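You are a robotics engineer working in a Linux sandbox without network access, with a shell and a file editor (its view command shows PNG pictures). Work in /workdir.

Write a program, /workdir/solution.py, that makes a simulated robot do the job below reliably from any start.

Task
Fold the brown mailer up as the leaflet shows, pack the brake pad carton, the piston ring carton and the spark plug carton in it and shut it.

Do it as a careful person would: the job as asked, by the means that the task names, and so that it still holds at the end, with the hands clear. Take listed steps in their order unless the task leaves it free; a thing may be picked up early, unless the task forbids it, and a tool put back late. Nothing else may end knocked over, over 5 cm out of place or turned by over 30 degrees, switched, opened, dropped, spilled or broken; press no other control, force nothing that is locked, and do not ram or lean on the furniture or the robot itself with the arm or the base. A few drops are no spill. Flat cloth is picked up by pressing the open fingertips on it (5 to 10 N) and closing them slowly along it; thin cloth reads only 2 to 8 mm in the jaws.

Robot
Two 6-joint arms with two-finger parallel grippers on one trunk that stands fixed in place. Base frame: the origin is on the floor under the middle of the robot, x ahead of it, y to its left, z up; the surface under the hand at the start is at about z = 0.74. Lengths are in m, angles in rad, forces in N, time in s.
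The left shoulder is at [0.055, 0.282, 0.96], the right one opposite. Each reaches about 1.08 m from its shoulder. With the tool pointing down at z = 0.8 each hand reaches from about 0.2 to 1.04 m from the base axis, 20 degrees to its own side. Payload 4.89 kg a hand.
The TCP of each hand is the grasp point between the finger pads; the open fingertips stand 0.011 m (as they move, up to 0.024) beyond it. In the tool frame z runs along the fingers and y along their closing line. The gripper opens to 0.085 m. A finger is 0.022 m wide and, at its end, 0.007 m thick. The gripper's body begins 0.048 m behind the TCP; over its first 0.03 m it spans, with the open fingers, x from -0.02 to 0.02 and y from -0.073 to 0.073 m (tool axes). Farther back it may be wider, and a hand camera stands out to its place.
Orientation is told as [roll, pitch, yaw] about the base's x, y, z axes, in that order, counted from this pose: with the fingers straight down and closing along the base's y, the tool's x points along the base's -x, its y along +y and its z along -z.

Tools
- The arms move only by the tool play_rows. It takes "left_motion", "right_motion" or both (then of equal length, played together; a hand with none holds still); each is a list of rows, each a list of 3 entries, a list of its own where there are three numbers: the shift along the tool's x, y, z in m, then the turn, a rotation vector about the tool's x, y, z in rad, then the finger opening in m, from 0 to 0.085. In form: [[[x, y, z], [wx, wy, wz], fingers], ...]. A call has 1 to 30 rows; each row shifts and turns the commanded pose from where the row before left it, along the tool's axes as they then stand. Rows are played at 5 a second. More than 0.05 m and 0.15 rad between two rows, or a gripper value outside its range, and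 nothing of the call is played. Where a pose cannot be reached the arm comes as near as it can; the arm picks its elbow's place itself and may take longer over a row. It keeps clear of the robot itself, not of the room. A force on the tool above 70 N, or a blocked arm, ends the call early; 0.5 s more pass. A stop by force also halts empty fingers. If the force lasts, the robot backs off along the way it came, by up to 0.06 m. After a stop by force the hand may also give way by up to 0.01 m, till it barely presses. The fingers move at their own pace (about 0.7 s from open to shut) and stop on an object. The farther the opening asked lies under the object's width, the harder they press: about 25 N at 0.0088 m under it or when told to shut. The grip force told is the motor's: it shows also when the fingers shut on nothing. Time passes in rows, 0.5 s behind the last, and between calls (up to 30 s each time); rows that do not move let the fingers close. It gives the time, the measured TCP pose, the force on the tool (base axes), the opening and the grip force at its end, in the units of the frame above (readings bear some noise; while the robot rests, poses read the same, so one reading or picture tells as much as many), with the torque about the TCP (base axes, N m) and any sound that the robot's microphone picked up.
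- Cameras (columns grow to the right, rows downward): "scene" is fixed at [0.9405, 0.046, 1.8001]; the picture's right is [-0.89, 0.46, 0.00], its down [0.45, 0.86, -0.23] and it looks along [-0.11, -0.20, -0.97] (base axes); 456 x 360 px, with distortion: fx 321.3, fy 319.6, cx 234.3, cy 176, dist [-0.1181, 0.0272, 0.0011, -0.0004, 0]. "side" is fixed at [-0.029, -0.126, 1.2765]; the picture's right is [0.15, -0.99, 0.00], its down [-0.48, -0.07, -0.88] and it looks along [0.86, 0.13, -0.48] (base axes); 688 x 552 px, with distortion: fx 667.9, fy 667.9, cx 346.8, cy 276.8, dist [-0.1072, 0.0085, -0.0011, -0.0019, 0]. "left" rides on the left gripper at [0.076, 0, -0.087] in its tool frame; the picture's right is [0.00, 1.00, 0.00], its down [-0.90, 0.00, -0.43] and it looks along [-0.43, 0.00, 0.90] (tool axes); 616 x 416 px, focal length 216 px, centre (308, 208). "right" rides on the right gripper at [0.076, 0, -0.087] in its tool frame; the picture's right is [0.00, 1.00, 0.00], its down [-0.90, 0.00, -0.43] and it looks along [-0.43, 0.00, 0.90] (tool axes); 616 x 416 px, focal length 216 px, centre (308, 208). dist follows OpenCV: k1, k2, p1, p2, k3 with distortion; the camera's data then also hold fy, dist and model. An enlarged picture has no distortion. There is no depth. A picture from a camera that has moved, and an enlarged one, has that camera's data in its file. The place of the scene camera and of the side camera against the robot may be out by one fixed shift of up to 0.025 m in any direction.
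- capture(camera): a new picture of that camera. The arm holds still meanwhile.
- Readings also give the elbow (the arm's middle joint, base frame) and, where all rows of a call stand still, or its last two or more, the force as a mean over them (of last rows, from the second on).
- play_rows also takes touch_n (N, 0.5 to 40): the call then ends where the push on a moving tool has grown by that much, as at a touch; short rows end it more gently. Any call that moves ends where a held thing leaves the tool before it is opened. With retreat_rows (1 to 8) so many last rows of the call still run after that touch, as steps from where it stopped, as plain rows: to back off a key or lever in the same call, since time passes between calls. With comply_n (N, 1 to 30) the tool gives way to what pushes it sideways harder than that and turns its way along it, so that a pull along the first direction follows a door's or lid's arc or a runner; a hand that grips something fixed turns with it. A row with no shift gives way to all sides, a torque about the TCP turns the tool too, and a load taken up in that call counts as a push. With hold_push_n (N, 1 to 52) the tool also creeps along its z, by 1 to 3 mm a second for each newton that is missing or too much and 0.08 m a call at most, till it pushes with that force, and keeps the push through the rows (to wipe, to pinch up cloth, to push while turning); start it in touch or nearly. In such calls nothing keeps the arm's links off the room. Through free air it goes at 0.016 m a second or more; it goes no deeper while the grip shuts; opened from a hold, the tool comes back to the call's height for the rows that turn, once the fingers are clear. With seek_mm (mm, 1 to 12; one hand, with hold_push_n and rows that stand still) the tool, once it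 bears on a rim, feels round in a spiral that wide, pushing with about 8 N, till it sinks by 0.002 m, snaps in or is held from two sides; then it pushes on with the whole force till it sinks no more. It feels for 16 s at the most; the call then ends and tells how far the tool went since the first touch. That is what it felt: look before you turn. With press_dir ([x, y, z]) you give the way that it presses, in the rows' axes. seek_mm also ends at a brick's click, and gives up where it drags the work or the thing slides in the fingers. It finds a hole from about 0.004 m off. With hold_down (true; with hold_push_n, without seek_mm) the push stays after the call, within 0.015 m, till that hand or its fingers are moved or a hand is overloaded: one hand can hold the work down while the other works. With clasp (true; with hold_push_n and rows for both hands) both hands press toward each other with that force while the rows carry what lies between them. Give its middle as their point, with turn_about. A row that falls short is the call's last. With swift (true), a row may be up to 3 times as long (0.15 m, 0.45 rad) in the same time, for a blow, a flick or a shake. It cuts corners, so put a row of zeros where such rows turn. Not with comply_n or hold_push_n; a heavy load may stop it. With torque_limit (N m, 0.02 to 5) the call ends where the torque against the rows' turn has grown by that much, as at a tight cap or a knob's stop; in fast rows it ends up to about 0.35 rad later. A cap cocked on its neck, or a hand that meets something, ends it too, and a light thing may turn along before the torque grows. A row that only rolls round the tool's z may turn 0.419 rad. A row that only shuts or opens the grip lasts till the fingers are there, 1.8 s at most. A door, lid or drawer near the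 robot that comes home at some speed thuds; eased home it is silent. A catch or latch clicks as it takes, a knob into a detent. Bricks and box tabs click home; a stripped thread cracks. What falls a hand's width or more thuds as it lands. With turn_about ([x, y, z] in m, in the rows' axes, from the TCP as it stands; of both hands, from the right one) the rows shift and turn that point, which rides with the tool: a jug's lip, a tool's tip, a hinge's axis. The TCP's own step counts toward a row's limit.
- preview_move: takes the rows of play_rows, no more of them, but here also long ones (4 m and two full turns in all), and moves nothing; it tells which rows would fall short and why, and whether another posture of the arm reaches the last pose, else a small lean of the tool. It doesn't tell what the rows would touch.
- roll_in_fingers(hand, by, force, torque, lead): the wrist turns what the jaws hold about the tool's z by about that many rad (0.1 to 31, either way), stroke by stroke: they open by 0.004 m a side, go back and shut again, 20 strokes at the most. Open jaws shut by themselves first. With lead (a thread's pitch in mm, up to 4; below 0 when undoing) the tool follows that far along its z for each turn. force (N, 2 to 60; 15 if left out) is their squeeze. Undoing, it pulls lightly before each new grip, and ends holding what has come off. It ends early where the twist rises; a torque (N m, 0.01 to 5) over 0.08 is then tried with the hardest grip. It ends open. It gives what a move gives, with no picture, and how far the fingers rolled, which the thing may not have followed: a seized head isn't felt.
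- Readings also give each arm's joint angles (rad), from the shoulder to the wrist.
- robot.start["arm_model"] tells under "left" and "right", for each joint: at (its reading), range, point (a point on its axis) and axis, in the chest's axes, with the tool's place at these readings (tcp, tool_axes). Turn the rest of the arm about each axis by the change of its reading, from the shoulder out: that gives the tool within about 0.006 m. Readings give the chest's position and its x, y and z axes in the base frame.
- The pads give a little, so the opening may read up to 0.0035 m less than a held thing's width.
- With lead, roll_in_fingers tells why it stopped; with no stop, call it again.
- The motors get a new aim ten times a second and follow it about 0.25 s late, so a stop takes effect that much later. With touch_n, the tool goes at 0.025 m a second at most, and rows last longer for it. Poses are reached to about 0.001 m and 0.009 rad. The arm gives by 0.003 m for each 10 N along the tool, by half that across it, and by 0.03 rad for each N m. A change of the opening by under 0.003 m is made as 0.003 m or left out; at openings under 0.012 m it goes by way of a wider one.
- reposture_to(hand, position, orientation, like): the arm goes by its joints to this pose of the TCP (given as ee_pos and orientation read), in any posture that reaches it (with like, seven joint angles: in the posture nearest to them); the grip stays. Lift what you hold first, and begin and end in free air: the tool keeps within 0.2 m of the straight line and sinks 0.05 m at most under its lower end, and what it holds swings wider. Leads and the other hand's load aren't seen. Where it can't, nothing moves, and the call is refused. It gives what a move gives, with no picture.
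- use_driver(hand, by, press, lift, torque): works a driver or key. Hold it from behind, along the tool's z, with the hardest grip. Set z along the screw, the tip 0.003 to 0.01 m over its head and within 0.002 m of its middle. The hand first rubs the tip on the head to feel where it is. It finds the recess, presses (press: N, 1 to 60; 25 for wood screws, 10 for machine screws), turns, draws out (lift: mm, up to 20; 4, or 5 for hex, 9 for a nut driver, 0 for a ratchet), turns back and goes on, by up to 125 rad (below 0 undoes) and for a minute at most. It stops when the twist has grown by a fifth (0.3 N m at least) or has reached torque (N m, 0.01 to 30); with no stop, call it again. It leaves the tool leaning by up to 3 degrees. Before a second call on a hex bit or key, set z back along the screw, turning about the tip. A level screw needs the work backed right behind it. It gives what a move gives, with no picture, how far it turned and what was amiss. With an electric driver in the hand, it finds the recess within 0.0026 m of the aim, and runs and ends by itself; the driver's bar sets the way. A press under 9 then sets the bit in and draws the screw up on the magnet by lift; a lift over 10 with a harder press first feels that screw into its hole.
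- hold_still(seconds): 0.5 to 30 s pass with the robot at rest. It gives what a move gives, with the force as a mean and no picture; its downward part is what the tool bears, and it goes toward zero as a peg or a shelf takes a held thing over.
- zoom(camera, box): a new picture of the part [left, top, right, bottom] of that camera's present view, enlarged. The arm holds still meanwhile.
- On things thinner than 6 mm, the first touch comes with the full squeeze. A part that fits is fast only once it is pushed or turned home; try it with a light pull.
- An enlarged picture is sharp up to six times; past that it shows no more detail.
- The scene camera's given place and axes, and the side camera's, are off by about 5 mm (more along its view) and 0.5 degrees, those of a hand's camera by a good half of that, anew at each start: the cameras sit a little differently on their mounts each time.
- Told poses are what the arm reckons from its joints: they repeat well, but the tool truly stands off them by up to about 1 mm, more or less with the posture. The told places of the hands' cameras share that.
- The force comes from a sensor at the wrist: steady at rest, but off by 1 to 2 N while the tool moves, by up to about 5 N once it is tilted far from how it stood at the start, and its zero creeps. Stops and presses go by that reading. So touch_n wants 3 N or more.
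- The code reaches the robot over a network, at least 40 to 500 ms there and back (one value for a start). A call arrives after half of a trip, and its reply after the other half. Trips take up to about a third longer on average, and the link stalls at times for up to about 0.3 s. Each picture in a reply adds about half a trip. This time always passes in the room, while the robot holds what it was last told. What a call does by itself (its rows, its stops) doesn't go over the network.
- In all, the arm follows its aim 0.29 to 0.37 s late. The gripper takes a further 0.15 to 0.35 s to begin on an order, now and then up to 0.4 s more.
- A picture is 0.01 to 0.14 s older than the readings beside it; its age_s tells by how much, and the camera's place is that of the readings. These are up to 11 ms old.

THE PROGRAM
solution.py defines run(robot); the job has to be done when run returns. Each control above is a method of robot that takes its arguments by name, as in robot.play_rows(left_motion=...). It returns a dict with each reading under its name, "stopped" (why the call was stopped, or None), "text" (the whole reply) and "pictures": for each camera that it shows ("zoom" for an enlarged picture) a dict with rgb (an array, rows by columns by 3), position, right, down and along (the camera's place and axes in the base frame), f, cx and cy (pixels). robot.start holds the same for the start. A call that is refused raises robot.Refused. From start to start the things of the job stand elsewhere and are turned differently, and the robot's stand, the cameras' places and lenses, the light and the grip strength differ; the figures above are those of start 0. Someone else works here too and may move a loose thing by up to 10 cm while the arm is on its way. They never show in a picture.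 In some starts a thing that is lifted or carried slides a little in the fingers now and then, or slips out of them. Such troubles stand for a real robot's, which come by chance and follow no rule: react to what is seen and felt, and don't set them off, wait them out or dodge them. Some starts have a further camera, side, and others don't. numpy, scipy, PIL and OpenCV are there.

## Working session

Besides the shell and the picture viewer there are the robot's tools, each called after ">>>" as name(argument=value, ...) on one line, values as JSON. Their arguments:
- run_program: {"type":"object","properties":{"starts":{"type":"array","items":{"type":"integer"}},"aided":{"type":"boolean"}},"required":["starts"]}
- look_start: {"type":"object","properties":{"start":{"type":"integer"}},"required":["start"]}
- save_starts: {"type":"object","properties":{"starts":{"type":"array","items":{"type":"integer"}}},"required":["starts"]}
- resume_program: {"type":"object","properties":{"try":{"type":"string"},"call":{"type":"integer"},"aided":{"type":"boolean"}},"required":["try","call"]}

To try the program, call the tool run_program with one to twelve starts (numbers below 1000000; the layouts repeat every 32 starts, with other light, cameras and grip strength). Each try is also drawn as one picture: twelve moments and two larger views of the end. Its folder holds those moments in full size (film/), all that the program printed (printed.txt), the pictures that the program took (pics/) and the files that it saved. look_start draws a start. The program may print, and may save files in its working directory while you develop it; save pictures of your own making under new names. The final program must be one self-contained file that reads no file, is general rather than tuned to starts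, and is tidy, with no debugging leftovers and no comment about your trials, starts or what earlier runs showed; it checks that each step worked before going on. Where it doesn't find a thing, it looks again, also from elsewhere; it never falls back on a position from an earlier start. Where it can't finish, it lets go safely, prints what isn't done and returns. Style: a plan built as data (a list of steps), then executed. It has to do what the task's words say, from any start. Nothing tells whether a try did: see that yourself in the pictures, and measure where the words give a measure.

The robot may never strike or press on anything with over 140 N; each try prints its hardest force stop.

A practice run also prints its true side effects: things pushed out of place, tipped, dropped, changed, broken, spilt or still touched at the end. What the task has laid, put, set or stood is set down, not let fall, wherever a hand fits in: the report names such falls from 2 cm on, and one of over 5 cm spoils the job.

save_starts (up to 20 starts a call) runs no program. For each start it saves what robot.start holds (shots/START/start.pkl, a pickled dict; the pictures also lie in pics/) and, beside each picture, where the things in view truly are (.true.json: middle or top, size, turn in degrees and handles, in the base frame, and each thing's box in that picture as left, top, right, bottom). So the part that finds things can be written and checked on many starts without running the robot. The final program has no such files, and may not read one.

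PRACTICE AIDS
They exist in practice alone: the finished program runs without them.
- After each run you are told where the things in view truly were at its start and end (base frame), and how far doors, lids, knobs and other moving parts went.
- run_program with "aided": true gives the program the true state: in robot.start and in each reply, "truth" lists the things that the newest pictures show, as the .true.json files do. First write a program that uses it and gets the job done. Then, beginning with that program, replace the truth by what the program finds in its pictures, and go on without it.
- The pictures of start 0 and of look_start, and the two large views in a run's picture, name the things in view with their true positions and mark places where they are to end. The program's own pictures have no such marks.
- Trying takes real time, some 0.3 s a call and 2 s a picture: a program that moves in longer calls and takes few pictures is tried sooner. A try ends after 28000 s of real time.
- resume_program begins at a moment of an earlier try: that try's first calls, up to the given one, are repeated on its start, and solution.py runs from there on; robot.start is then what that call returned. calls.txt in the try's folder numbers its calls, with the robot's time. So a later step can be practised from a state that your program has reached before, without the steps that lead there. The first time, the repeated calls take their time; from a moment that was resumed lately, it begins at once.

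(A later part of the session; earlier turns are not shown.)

```bash
cd /workdir && wc -l src/*.py && ls tools dev runs | head -100
```

```text
  321 src/a_core.py
  293 src/b_vision.py
  309 src/c_plan.py
  546 src/d_job.py
 1469 total
dev:
card.py
e1.py
e10.py
e11.py
e12.py
e2.py
e3.py
e4.py
e5.py
e6.py
e7.py
e8.py
e9.py
lib.py
lib_old.py
s1.py
s2.py
t1.py
wrap.py
x1.py
x2.py
x3.py

runs:
003_start0
004_start0
005_start13
006_start13
007_start13
008_start13
009_start13
010_start13
011_start13
012_start13
013_start13
014_start0
015_start4
016_start4
017_start4
018_start4
019_start4
020_start4
021_start4
022_start4
023_start4
024_start4
025_start4
026_start4
027_start4
028_start4
029_start4
030_start4
031_start4
032_start4
033_start4
034_start4
035_start4
036_start4
037_start4
038_start4
039_start4
040_start4
041_start4
042_start4
043_start10
043_start14
043_start19
043_start2
043_start20
043_start21
043_start25
043_start27
043_start30
043_start6
043_start7
043_start8
044_start0
044_start30
044_start4
044_start6
045_start4
046_start4
047_start4
048_start4
049_start4
050_start4
051_start4

tools:
build.py
col.py
design.py
dry.py
dryall.sh
ed.py
fake.py
last.sh
layouts.pkl
layouts.py
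```

```bash
cd /workdir && cat src/a_core.py src/b_vision.py
```

```text
"""Folds a flat card mailer into a box, packs three cartons in it and shuts it.

Lengths are in mm and angles in degrees.

A *spot* is a place and turn in the plane: (x, y, yaw).
The table frame has x along the table's front edge, y across the table and z = 0 on its top.
The mailer frame has its origin under the middle of the mailer's floor and y toward the lid.
A hand *pose* is (x, y, z, azimuth, lean x, lean y, gap): the point between the fingertips,
the side that the hand's camera is on, the hand's lean from upright and the finger opening.
"""
from collections import namedtuple
from contextlib import suppress
from functools import cache, partial
from itertools import product
import re

import cv2
import numpy as np
from scipy.ndimage import uniform_filter1d
from scipy.optimize import least_squares
from scipy.spatial.distance import cdist
from scipy.spatial.transform import Rotation

LEFT, RIGHT = -1, 1
HANDS = {LEFT: "left", RIGHT: "right"}


class Trouble(Exception):
    """A step did not go as it should."""


# --------------------------------------------------------------------------- geometry

def sin(angle):
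    return np.sin(np.radians(angle))


def cos(angle):
    return np.cos(np.radians(angle))


def wrap(angle):
    return (angle + 180) % 360 - 180


def heading(vector):
    return np.degrees(np.arctan2(vector[1], vector[0]))


def rotation(vector):
    return Rotation.from_rotvec(np.radians(vector)).as_matrix()


def place(spot, points):
    """Points given in a spot's frame, in the frame around it."""
    points = np.array(points, float)
    c, s = cos(spot[2]), sin(spot[2])
    points[..., :2] = points[..., :2] @ np.array([[c, s], [-s, c]]) + spot[:2]
    return points


def compose(outer, inner):
    return np.r_[place(outer, inner[:2]), wrap(outer[2] + inner[2])]


def inverse(spot):
    return compose((0, 0, -spot[2]), (-spot[0], -spot[1], 0))


def blend(rows, key):
    """Interpolates a table's other columns at a value of its first one."""
    keys, *columns = np.array(rows, float).T
    return [np.interp(key, keys, column) for column in columns]


def tool_axes(pose):
    return rotation([-pose[5], pose[4], 0]) @ rotation([0, 0, pose[3]]) @ np.diag([1, -1, -1])


def attitude(axes):
    """The azimuth and lean of a hand with these tool axes."""
    back = -axes[:, 2]
    level = max(np.hypot(*back[:2]), 1e-9)
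    lean = back[:2] / level * heading([back[2], level])
    return np.r_[heading(rotation([lean[1], -lean[0], 0]) @ axes[:, 0]), lean]


def hand_pose(point, azimuth, lean=(0, 0), gap=0, part=(0, 0, 0)):
    """The pose that puts a part of the fingertips (given in tool axes) on a point."""
    pose = np.r_[point, azimuth, lean, gap].astype(float)
    pose[:3] -= tool_axes(pose) @ part
    return pose


def pushing(point, direction, azimuth, lean):
    """The pose whose shut fingertips just reach a point when they move in a direction."""
    pose = hand_pose(point, azimuth, lean)
    extent = np.abs(direction @ tool_axes(pose)) @ [11, 6.5, 0]
    return shifted(pose, *(-extent * direction))


def shifted(pose, x=0, y=0, z=0):
    return pose + [x, y, z, 0, 0, 0, 0]


def at_height(pose, z):
    return shifted(pose, z=z - pose[2])


def with_gap(pose, gap):
    return np.r_[pose[:6], gap]


def turned(pose, vector, centre):
    turn = rotation(vector)
    return np.r_[centre + turn @ (pose[:3] - centre), attitude(turn @ tool_axes(pose)), pose[6]]


def place_pose(spot, pose):
    return np.r_[place(spot, pose[:3]), pose[3] + spot[2], place((0, 0, spot[2]), pose[4:6]), pose[6]]


# --------------------------------------------------------------------------- the things

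Panel = namedtuple("Panel", "parent hinge axis outline")
Carton = namedtuple("Carton", "name colour length width height")

BRAKE = Carton("brake pad carton", "red", 84, 52, 22)
PISTON = Carton("piston ring carton", "blue", 56, 56, 18)
SPARK = Carton("spark plug carton", "yellow", 88, 24, 24)
CARTONS = (BRAKE, PISTON, SPARK)
HALF_CARD = 1.5
TABLE = np.array([1100, 550])


def cut_panels():
    """The mailer's panels as they lie in the flat blank, parents first."""
    def whole(half):
        return half + [(-x, y) for x, y in half[::-1]]

    panels = {
        "floor": Panel(None, (0, 0), (1, 0), whole([(98.3, -59), (98.3, 59)])),
        "front": Panel("floor", (0, -59), (-1, 0), whole([(95, -59), (95, -113)])),
        "back": Panel("floor", (0, 59), (1, 0), whole([(95, 59), (95, 112)])),
        "lid": Panel("back", (0, 112), (1, 0), whole([(87, 112), (87, 226.4)])),
        "tuck": Panel("lid", (0, 226.4), (1, 0),
                      whole([(81.5, 226.4), (81.5, 255), (75.6, 269.1), (61.5, 275)])),
    }
    ear = np.array([(95, 62.5), (146, 63), (150, 67), (150, 95), (124, 109.5), (95, 111.5)])
    wing = [(87, 114), (100, 118), (112, 130), (122, 146), (131, 163), (131, 205.5), (87, 221)]
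    for side, name in HANDS.items():
        for part, parent, outline in (
            ("front ear", "front", ear * (1, -1)),
            ("back ear", "back", ear),
            ("wall", "floor", [(98.3, -61), (151.3, -61), (151.3, 61), (98.3, 61)]),
            ("rim", f"{name} wall", [(151.3, -57), (158.1, -57), (158.1, 57), (151.3, 57)]),
            ("lining", f"{name} rim", [(158.1, -57), (210, -54), (210, 54), (158.1, 57)]),
            ("wing", "lid", wing),
        ):
            outline = np.array(outline) * (side, 1)
            panels[f"{name} {part}"] = Panel(parent, outline[0], (0, -side), outline)
    return panels


PANELS = cut_panels()
BLANK = np.array([point for point in product(range(-210, 211, 14), range(-112, 276, 12))
                  if any(cv2.pointPolygonTest(np.float32(panel.outline), point, False) >= 0
                         for panel in PANELS.values())])


def slab(outline, half):
    """The two faces of a flat piece, as an array of face, corner and coordinate."""
    return np.array([np.c_[outline, np.full(len(outline), z)] for z in (-half, half)])


def mailer_shape(folds):
    """The mailer's slabs with its creases bent by the given angles."""
    frames = {None: (np.eye(3), np.array([0, 0, HALF_CARD]))}
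    slabs = []
    for name, panel in PANELS.items():
        axes, origin = frames[panel.parent]
        if folds.get(name):
            bend, hinge = rotation(folds[name] * np.r_[panel.axis, 0]), np.r_[panel.hinge, 0]
            axes, origin = axes @ bend, origin + axes @ (hinge - bend @ hinge)
        frames[name] = axes, origin
        slabs.append(slab(panel.outline, HALF_CARD) @ axes.T + origin)
    return slabs


def carton_shape(carton, ground=0):
    outline = np.array([(1, 1), (-1, 1), (-1, -1), (1, -1)]) * (carton.length, carton.width) / 2
    return [slab(outline, carton.height / 2) + (0, 0, ground + carton.height / 2)]


# --------------------------------------------------------------------------- the hands

ARM_BASE = {side: np.array([60, -420 * side, 960]) for side in HANDS}


def tip_offset(gap):
    """How far the fingertips stand beyond the TCP."""
    return np.interp(gap, [0, 20, 30, 40, 50, 60, 70, 80, 85], [24.3, 23.7, 22.9, 21.7, 20.1, 18.1, 15.7, 12.7, 11])


class Hands:
    """Moves the hands through poses that are given in the frame of a spot on the table."""

    def __init__(self, robot):
        self.robot, self.reply = robot, robot.start
        self.table, self.table_height = np.zeros(3), 740.0
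        self.frame = np.zeros(3)
        self.clicks, self.holding_down = 0, None
        self.squeeze = dict.fromkeys(HANDS, 0)
        self.opening = {side: min(85, self.gap(side)) for side in HANDS}
        self.aim = {side: self.tcp(side) for side in HANDS}

    def gap(self, side):
        return self.reply[f"{HANDS[side]}_finger_gap"] * 1000

    def force(self, side):
        return np.array(self.reply[f"{HANDS[side]}_contact_force"])

    def tcp(self, side):
        turn = Rotation.from_euler("xyz", self.reply[f"{HANDS[side]}_orientation"])
        return np.array(self.reply[f"{HANDS[side]}_ee_pos"]) * 1000, turn.as_matrix() @ np.diag([-1, 1, -1])

    def to_base(self, pose, frame=(0, 0, 0)):
        return shifted(place_pose(compose(self.table, frame), pose), z=self.table_height)

    def base_pose(self, side, measured=False):
        point, axes = self.tcp(side) if measured else self.aim[side]
        gap = self.gap(side) if measured else self.opening[side]
        return np.r_[point + axes[:, 2] * tip_offset(gap), attitude(axes), gap]

    def pose(self, side, measured=False):
        pose = shifted(self.base_pose(side, measured), z=-self.table_height)
        return place_pose(inverse(compose(self.table, self.frame)), pose)

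    @staticmethod
    def unwound(side, pose):
        """A base-frame pose with its azimuth counted the way that the last joint can turn."""
        middle = heading(pose[:3] - 266 * tool_axes(pose)[:, 2] - ARM_BASE[side]) + 180
        return np.r_[pose[:3], middle + wrap(pose[3] - middle), pose[4:]]

    def waypoints(self, paths, step):
        """Cuts paths into steps of one row each. None in a path is a short pause."""
        here = {side: self.unwound(side, self.base_pose(side)) for side in paths}
        steps = []
        for leg in range(max(map(len, paths.values()))):
            there, count = dict(here), 1
            for side, path in paths.items():
                if leg < len(path) and path[leg] is not None:
                    there[side] = self.unwound(side, self.to_base(path[leg], self.frame))
                change = there[side] - here[side]
                turn = max(Rotation.from_matrix(tool_axes(pose).T @ tool_axes(pose + change / 1000)).magnitude()
                           for pose in np.linspace(here[side], there[side], 3)) * 1000
                way = np.linalg.norm(change[:3])
                tcp_way = way + 25 * turn + abs(tip_offset(there[side][6]) - tip_offset(here[side][6]))
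                count = max(count, int(np.ceil(max(way / step, turn / 0.145, tcp_way / 49.5) - 1e-6)))
            steps += [{side: (here[side] + (there[side] - here[side]) * k / count, there[side][6]) for side in paths}
                      for k in range(1, count + 1)]
            here = there
        return steps

    def row(self, side, pose, gap):
        """The row that takes a hand's aim to a base-frame pose."""
        point, axes = self.aim[side]
        shift = axes.T @ (pose[:3] - tool_axes(pose)[:, 2] * tip_offset(pose[6]) - point)
        turn = Rotation.from_matrix(axes.T @ tool_axes(pose)).as_rotvec()
        shift /= max(1, np.linalg.norm(shift) / 49.9)
        turn /= max(1, np.linalg.norm(turn) / 0.1499)
        self.aim[side] = point + axes @ shift, axes @ rotation(np.degrees(turn))
        self.opening[side] = gap
        return [list(shift / 1000), list(turn), max(0.0, gap - self.squeeze[side]) / 1000]

    def move_both(self, paths, step=42, **options):
        """Plays paths, `step` mm a row at most. Tells whether a touch ended them."""
        steps = self.waypoints(paths, step)
        idle = self.waypoints({side: [None] for side in HANDS if side != self.holding_down}, step)[0]
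        while steps:
            rows = {f"{HANDS[side]}_motion": [self.row(side, *each[side]) for each in steps[:30]] for side in steps[0]}
            self.reply = self.robot.play_rows(**rows, **options)
            text = self.reply["text"]
            self.clicks += text.count("click")
            if self.reply["stopped"] or "out of reach" in text:
                self.settle(*HANDS)
            if "out of reach" in text:
                raise Trouble("a pose is out of reach")
            if not self.reply["stopped"]:
                steps = steps[30:]
            elif "left the tool" in text:
                if any(self.squeeze.values()):
                    raise Trouble("a carton slipped from the fingers")
                # Card that slides between the fingers ends a call too. Both hands then take up their aims again.
                row = re.search(r"row (\d+)", text)
                steps = [{**idle, **each} for each in steps[max(1, int(row.group(1)) - 1) if row else 30:]]
            elif "touch_n" in options and "passed its limit" not in text:
                return True
            else:
                raise Trouble(f"the arm was stopped ({self.reply['stopped']})")
        return False

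    def move(self, side, *path, **options):
        return self.move_both({side: path}, **options)

    def settle(self, *sides):
        """Counts further moves from where the hands are. In free air this takes out the arms' sag."""
        self.aim.update({side: self.tcp(side) for side in sides})

    def hold_down(self, side, force):
        """Presses straight down and keeps pressing while the other hand works."""
        down = self.aim[side][1].T @ [0, 0, -1]
        self.move(side, *[None] * 6, hold_push_n=force, hold_down=True, press_dir=list(down))
        self.aim[side], self.holding_down = self.tcp(side), side

    def ease_off(self, side):
        """Ends a hold_down."""
        self.move(side, shifted(self.pose(side), z=20), None, step=10)
        self.aim[side], self.holding_down = self.tcp(side), None


# --------------------------------------------------------------------------- seeing

# Ranges of log(red / green) and log(blue / green), counted from the table's green.
COLOURS = {
    "card": ((0.28, 0.70), (-0.38, 0.08)),
    "red": ((0.70, 3.00), (-0.15, 0.60)),
    "blue": ((-2.00, 0.12), (0.45, 3.00)),
    "yellow": ((0.25, 0.70), (-3.00, -0.50)),
    "grey": ((0.14, 0.38), (0.10, 0.36)),
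}
CELL = 4
MOUNT_PLAY = np.array([3, 3, 3, 0.006, 0.006, 0.006])

Match = namedtuple("Match", "spot folds support")


class View:
    """A picture, with its camera's place in the table frame."""

    def __init__(self, picture, hands, mount):
        self.picture, self.hands, self.mount = picture, hands, mount
        self.axes = np.array([picture[name] for name in ("right", "down", "along")]).T
        level = np.log(cv2.GaussianBlur(np.asarray(picture["rgb"], np.float32), (0, 0), 0.7) + 2)
        tint = level[..., ::2] - level[..., 1:2]
        green = (tint < -0.09).all(axis=2)
        if green.sum() < 200:
            green[:] = True
        self.tint = tint - np.median(tint[green], axis=0)
        self.light = level[..., 1] - np.median(level[green][:, 1])
        self.table = np.clip((0.3 - np.linalg.norm(self.tint, axis=2)) / 0.17, 0, 1)

    def colour(self, name):
        low, high = np.array(COLOURS[name]).T
        return ((self.tint > low) & (self.tint < high)).all(axis=2).astype(np.float32)

    def grain(self):
        """Along edges on or beside card, the cosine and sine of twice their direction."""
        image = cv2.GaussianBlur(np.dstack([self.light, self.tint[..., 0]]), (0, 0), 1)
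        dy, dx = np.gradient(image, axis=(0, 1))
        tensor = cv2.GaussianBlur(np.stack([dy ** 2 - dx ** 2, -2 * dx * dy, dx ** 2 + dy ** 2], 2).sum(axis=3), (0, 0), 1)
        return tensor[..., :2] / (tensor[..., 2:] + 0.02 ** 2) * cv2.dilate(self.colour("card"), np.ones((9, 9)))[..., None]

    def over_table(self):
        """The pixels that have the table top behind whatever they show."""
        lens = self.picture
        rays = (grid(*map(np.arange, self.table.shape[::-1]), lens["f"]) - (lens["cx"], lens["cy"], 0)) @ self.axes.T
        camera = np.array(lens["position"]) * 1000
        ground = camera + rays * (camera[2] - self.hands.table_height) / np.maximum(-rays[..., 2:], 1)
        ground = place(inverse(self.hands.table), ground)[..., :2]
        return ((ground > 0) & (ground < TABLE)).all(axis=2)

    def ahead(self, points):
        """Table-frame points in the camera's frame."""
        points = place(self.hands.table, points) + (0, 0, self.hands.table_height)
        points = (points - np.array(self.picture["position"]) * 1000) @ self.axes
        return points + self.mount[:3] + np.cross(self.mount[3:], points)

    def project(self, points):
        lens, points = self.picture, self.ahead(points)
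        rays = points[..., :2] / np.maximum(points[..., 2:], 10)
        if lens.get("dist") is not None:
            spread = np.minimum((rays ** 2).sum(axis=-1, keepdims=True), 1.5)
            rays *= 1 + lens["dist"][0] * spread + lens["dist"][1] * spread ** 2
        return rays * (lens["f"], lens.get("fy", lens["f"])) + (lens["cx"] - 0.5, lens["cy"] - 0.5)

    def silhouette(self, slabs):
        mask = np.zeros(self.table.shape, np.uint8)
        for piece in slabs:
            corners = np.round(self.project(piece.reshape(-1, 3)) * 8).astype(np.int32)
            cv2.fillConvexPoly(mask, cv2.convexHull(corners), 1, shift=3)
        return mask


def sample(image, pixels):
    return cv2.remap(image.astype(np.float32), pixels.astype(np.float32), None, cv2.INTER_LINEAR)


def grid(xs, ys, z=0):
    return np.dstack(np.meshgrid(xs, ys, [z])).astype(float)


def outline_points(view, slabs):
    """Points on a shape's outline in a view, as weights of its corners, with outward normals."""
    corners = np.concatenate([piece.reshape(-1, 3) for piece in slabs])
    rows, first = [], 0
    for piece in slabs:
        count = piece.shape[1]
        middle = view.project(piece).mean(axis=(0, 1))
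        for a in range(count):
            b = (a + 1) % count
            cuts = int(np.linalg.norm(piece[0, a] - piece[0, b]) / 4)
            rows += [(first + a, first + b, count, (k + 0.5) / cuts, *middle) for k in range(cuts)]
        first += 2 * count
    rows = np.array(rows)
    (a, b, other), share, index = rows[:, :3].T.astype(int), rows[:, 3], np.arange(len(rows))
    weights = np.zeros((2, len(rows), len(corners)))
    for face in (0, 1):
        weights[face, index, a + face * other] = 1 - share
        weights[face, index, b + face * other] = share
    pixels = view.project(weights @ corners)
    along = view.project(weights[0] @ corners + (corners[b] - corners[a]) / 100) - pixels[0]
    normals = along[:, ::-1] * (1, -1) / (np.linalg.norm(along, axis=1, keepdims=True) + 1e-9)
    normals *= np.sign(((pixels.mean(axis=0) - rows[:, 4:]) * normals).sum(axis=1, keepdims=True))
    outer = (pixels * normals).sum(axis=2).argmax(axis=0)
    beside = pixels[outer, index, None] + normals[:, None] * np.array([[2.0], [4.0]])
    free = (sample(1 - view.silhouette(slabs), beside) > 0.9).all(axis=1)
    return weights[outer, index][free], normals[free]


def find_edges(view, thing, ground, slabs, reach):
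    """Where the thing's colour meets that of its ground, within `reach` pixels of a shape's outline."""
    weights, normals = outline_points(view, slabs)
    pixels = view.project(weights @ np.concatenate([piece.reshape(-1, 3) for piece in slabs]))
    if not len(pixels):
        return weights, normals, pixels
    offsets = np.arange(-reach - 4, reach + 4.1, 0.5)
    lines = pixels[:, None] + normals[:, None] * offsets[:, None]
    ground = sample(ground, lines)
    inside = uniform_filter1d(sample(thing, lines), 7, axis=1)[:, 4:-12]
    outside = uniform_filter1d(ground, 7, axis=1)[:, 12:-4]
    offsets, index = offsets[8:-8], np.arange(len(pixels))
    best = (inside * outside - 0.2 * np.abs(offsets) / reach).argmax(axis=1)
    balance = uniform_filter1d(ground, 11, axis=1)[:, 8:-8][index, best]
    edges = pixels + normals * (offsets[best] + 5.5 * (0.5 - balance))[:, None]
    clear = (inside * outside)[index, best] > 0.45
    return weights[clear], normals[clear], edges[clear]


def match(views, colour, shape, spot, folds=None, loose=(), reaches=(12, 6, 3, 3), calibrate=False):
    """Fits a shape's spot, its loose creases and, if asked, the cameras' mounts to the views."""
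    folds = folds or {}
    images = [(view.colour(colour), view.table + (colour != "card") * view.colour("card")) for view in views]
    mounts = list({id(view.mount): view.mount for view in views}.values()) if calibrate else []
    expected = np.r_[spot, [folds.get(name, 0) for name in loose], np.zeros(6 * len(mounts)), 0]
    play = np.r_[100, 100, 100, np.full(len(loose), 4), np.tile(MOUNT_PLAY / 3, len(mounts)), 0.1]

    def model(scaled):
        values = expected + scaled * play
        for mount, correction in zip(mounts, values[3 + len(loose):-1].reshape(-1, 6)):
            mount[:] = correction
        bent = {**folds, **dict(zip(loose, values[3:]))}
        return [place(values[:3], piece) for piece in shape(bent)], values, bent

    def misses(scaled, edges):
        slabs, values, _ = model(scaled)
        corners = np.concatenate([piece.reshape(-1, 3) for piece in slabs])
        return np.concatenate([((view.project(weights @ corners) - pixels) * normals).sum(axis=1) + values[-1]
                               for view, (weights, normals, pixels) in zip(views, edges)])

    def costs(scaled, edges, scale):
        miss = misses(scaled, edges)
        return np.r_[np.sign(miss) * scale * np.sqrt(np.log1p((miss / scale) ** 2)), scaled]

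    scaled = np.zeros(len(play))
    for reach in reaches:
        slabs = model(scaled)[0]
        edges = [find_edges(view, *pair, slabs, reach) for view, pair in zip(views, images)]
        scaled = least_squares(costs, scaled, args=(edges, reach / 3), method="lm", ftol=1e-3).x
    support = int((np.abs(misses(scaled, edges)) < 1).sum())
    _, values, bent = model(scaled)
    return Match(np.r_[values[:2], wrap(values[2])], bent, support)


def find_table(view):
    """The table's front left corner, as a spot: a green top of its size, with no green around it."""
    cell, count = 10, 181
    axis = np.arange(1 - count, count) * cell
    cells = grid(axis, axis)
    green = sample(view.table, view.project(cells))
    ahead = (np.linalg.norm(cells, axis=2) < 1100) & (cells[..., 1] > TABLE[1] / 2)
    options = []
    for yaw in np.arange(-180, 0, 1.5):
        aligned = sample(green, place((0, 0, yaw), cells)[..., :2] / cell + count - 1)
        top, wider = (cv2.boxFilter(aligned, -1, (TABLE // cell + rim).tolist(), normalize=False) for rim in (1, 11))
        score = (top - 4 * (wider - top)) * ahead
        middle = cells[np.unravel_index(score.argmax(), score.shape)]
        options.append((score.max(), compose((0, 0, yaw), middle - np.r_[TABLE / 2, 0])))
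    score, spot = max(options, key=lambda option: option[0])
    if score * cell ** 2 < 0.1 * TABLE.prod():
        raise Trouble("the table is not in sight")
    return spot


def edge_points(views, cells):
    """Where each column of cells first comes onto the table."""
    points = []
    for view in views:
        pixels = view.project(cells)
        green, bright = sample(view.table, pixels), sample(view.light > -0.9, pixels)
        for column, first in enumerate(np.argmax(green > 0.5, axis=0)):
            if 5 < first < len(cells) - 10 and bright[first - 5, column] \
                    and green[first + 3:first + 9, column].min() > 0.7:
                points.append(cells[first - 1:first + 1, column, :2].mean(axis=0))
    if len(points) < 15:
        raise Trouble("the table's edge is not in sight")
    return np.float32(points)


def find_corner(views):
    """The table's front left corner more exactly, from views taken over the table."""
    across = np.arange(-60, 60)
    front = edge_points(views, grid(np.arange(60, TABLE[0] - 200, 8), across))
    end = edge_points(views, grid(across, np.arange(60, TABLE[1] - 60, 8)).swapaxes(0, 1))
    dx, dy, x, y = cv2.fitLine(front, cv2.DIST_L1, 0, 0.01, 0.001).ravel()
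    edge = np.array([x, y, np.degrees(np.arctan(dy / dx))], float)
    return compose(edge, (np.median(place(inverse(edge), end)[:, 0]), 0, 0))


def find_patches(views, images, z=0, extent=TABLE):
    """Patches over the table that the images mark and no view shows as bare, largest first."""
    cells = grid(np.arange(0, extent[0], CELL), np.arange(5, extent[1], CELL), z)
    pixels = [view.project(cells) for view in views]
    marked = sum(sample(image, at) > 0.5 for image, at in zip(images, pixels))
    bare = sum(sample(view.table, at) > 0.8 for view, at in zip(views, pixels))
    mask = cv2.morphologyEx(((marked > 0) & (bare == 0)).astype(np.uint8), cv2.MORPH_CLOSE, np.ones((3, 3)))
    count, labels = cv2.connectedComponents(cv2.morphologyEx(mask, cv2.MORPH_OPEN, np.ones((3, 3))))
    return sorted((cells[labels == label][:, :2] for label in range(1, count)), key=len, reverse=True)


def find_blank(views):
    """The spot of the flat mailer, wherever it lies."""
    patches = find_patches(views, [view.colour("card") for view in views])
    if not patches or len(patches[0]) * CELL ** 2 < 30000:
        raise Trouble("the mailer is not in sight")
    seen = patches[0][::len(patches[0]) // 300]
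    guesses = [compose(np.r_[seen.mean(axis=0), yaw], np.r_[-BLANK.mean(axis=0), 0]) for yaw in range(0, 360, 12)]
    for spot, _ in product(guesses, range(12)):
        laid = place(spot, BLANK)
        spot[:2] += 3 * (seen - laid[cdist(seen, laid).argmin(axis=1)]).mean(axis=0)
    guesses.sort(key=lambda spot: cdist(seen, place(spot, BLANK)).min(axis=1).mean())
    return max((match(views, "card", mailer_shape, spot) for spot in guesses[:5]), key=lambda fit: fit.support).spot


def find_carton(views, carton, ground):
    """The spot of a carton, or None. `ground` tells the height of what a point has under it."""
    best = Match(None, {}, 15)
    for points in find_patches(views, [view.colour(carton.colour) for view in views], carton.height / 2):
        if 0.3 < len(points) * CELL ** 2 / (carton.length * carton.width) < 4:
            middle, _, yaw = cv2.minAreaRect(points.astype(np.float32))
            slabs = carton_shape(carton, ground(middle))
            fits = [match(views, carton.colour, lambda _: slabs, np.r_[middle, yaw + turn], reaches=(16, 8, 4, 4))
                    for turn in (0, 45, 90, 135)]
            best = max([best, *fits], key=lambda fit: fit.support)
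    return best.spot


def find_leaflet(views):
    """The left end, right end and front of the leaflet's stand."""
    paper = [view.colour("grey") * (view.light > 0.15) for view in views]
    patches = find_patches(views, paper, extent=TABLE - 30)
    if not patches or len(patches[0]) * CELL ** 2 < 8000:
        return TABLE[[0, 0, 1]]
    low, high = np.percentile(patches[0], [0.5, 99.5], axis=0)
    return np.array([low[0], high[0], low[1]])


def follow_mailer(views, spot, folds):
    """Walks from a spot to the one where the mailer's shape covers the most card and the least table."""
    slabs = mailer_shape(folds)
    gains = [view.colour("card") * view.over_table() - view.table for view in views]

    @cache
    def gain(at):
        laid = [place(at, piece) for piece in slabs]
        return sum(image[view.silhouette(laid) > 0].sum() for view, image in zip(views, gains))

    spot, ways = tuple(spot), np.array([way for way in product((0, 1, -1), repeat=3)]) / (1, 1, 3)
    for step in (40, 20, 10, 5):
        last = None
        while spot != last:
            last, spot = spot, max(map(tuple, spot + step * ways), key=gain)
    return Match(np.array(spot), folds, gain(spot))


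def measure_fold(views, spot, folds, name, angles):
    """The angle of one crease at which the mailer's edges lie best on edges in the views."""
    grains = [view.grain() for view in views]

    def evidence(angle):
        panels = [place(spot, piece.mean(axis=0)) for piece in mailer_shape({**folds, name: angle})]
        edges = np.hstack([np.linspace(panel[:-1], panel[1:], 14)[1:-1] for panel in panels])
        middles = np.vstack([np.tile(panel.mean(axis=0), (len(panel) - 1, 1)) for panel in panels])
        total = 0
        for view, grain in zip(views, grains):
            pixels = view.project(edges)
            twice = 2 * heading((pixels[-1] - pixels[0]).T)
            total += (sample(grain, pixels) * np.c_[cos(twice), sin(twice)]).sum(axis=2) \
                - sample(view.table, view.project(0.75 * edges + 0.25 * middles))
        return total.sum(axis=0) @ np.linalg.norm(edges[-1] - edges[0], axis=1)

    return max(angles, key=evidence)
```

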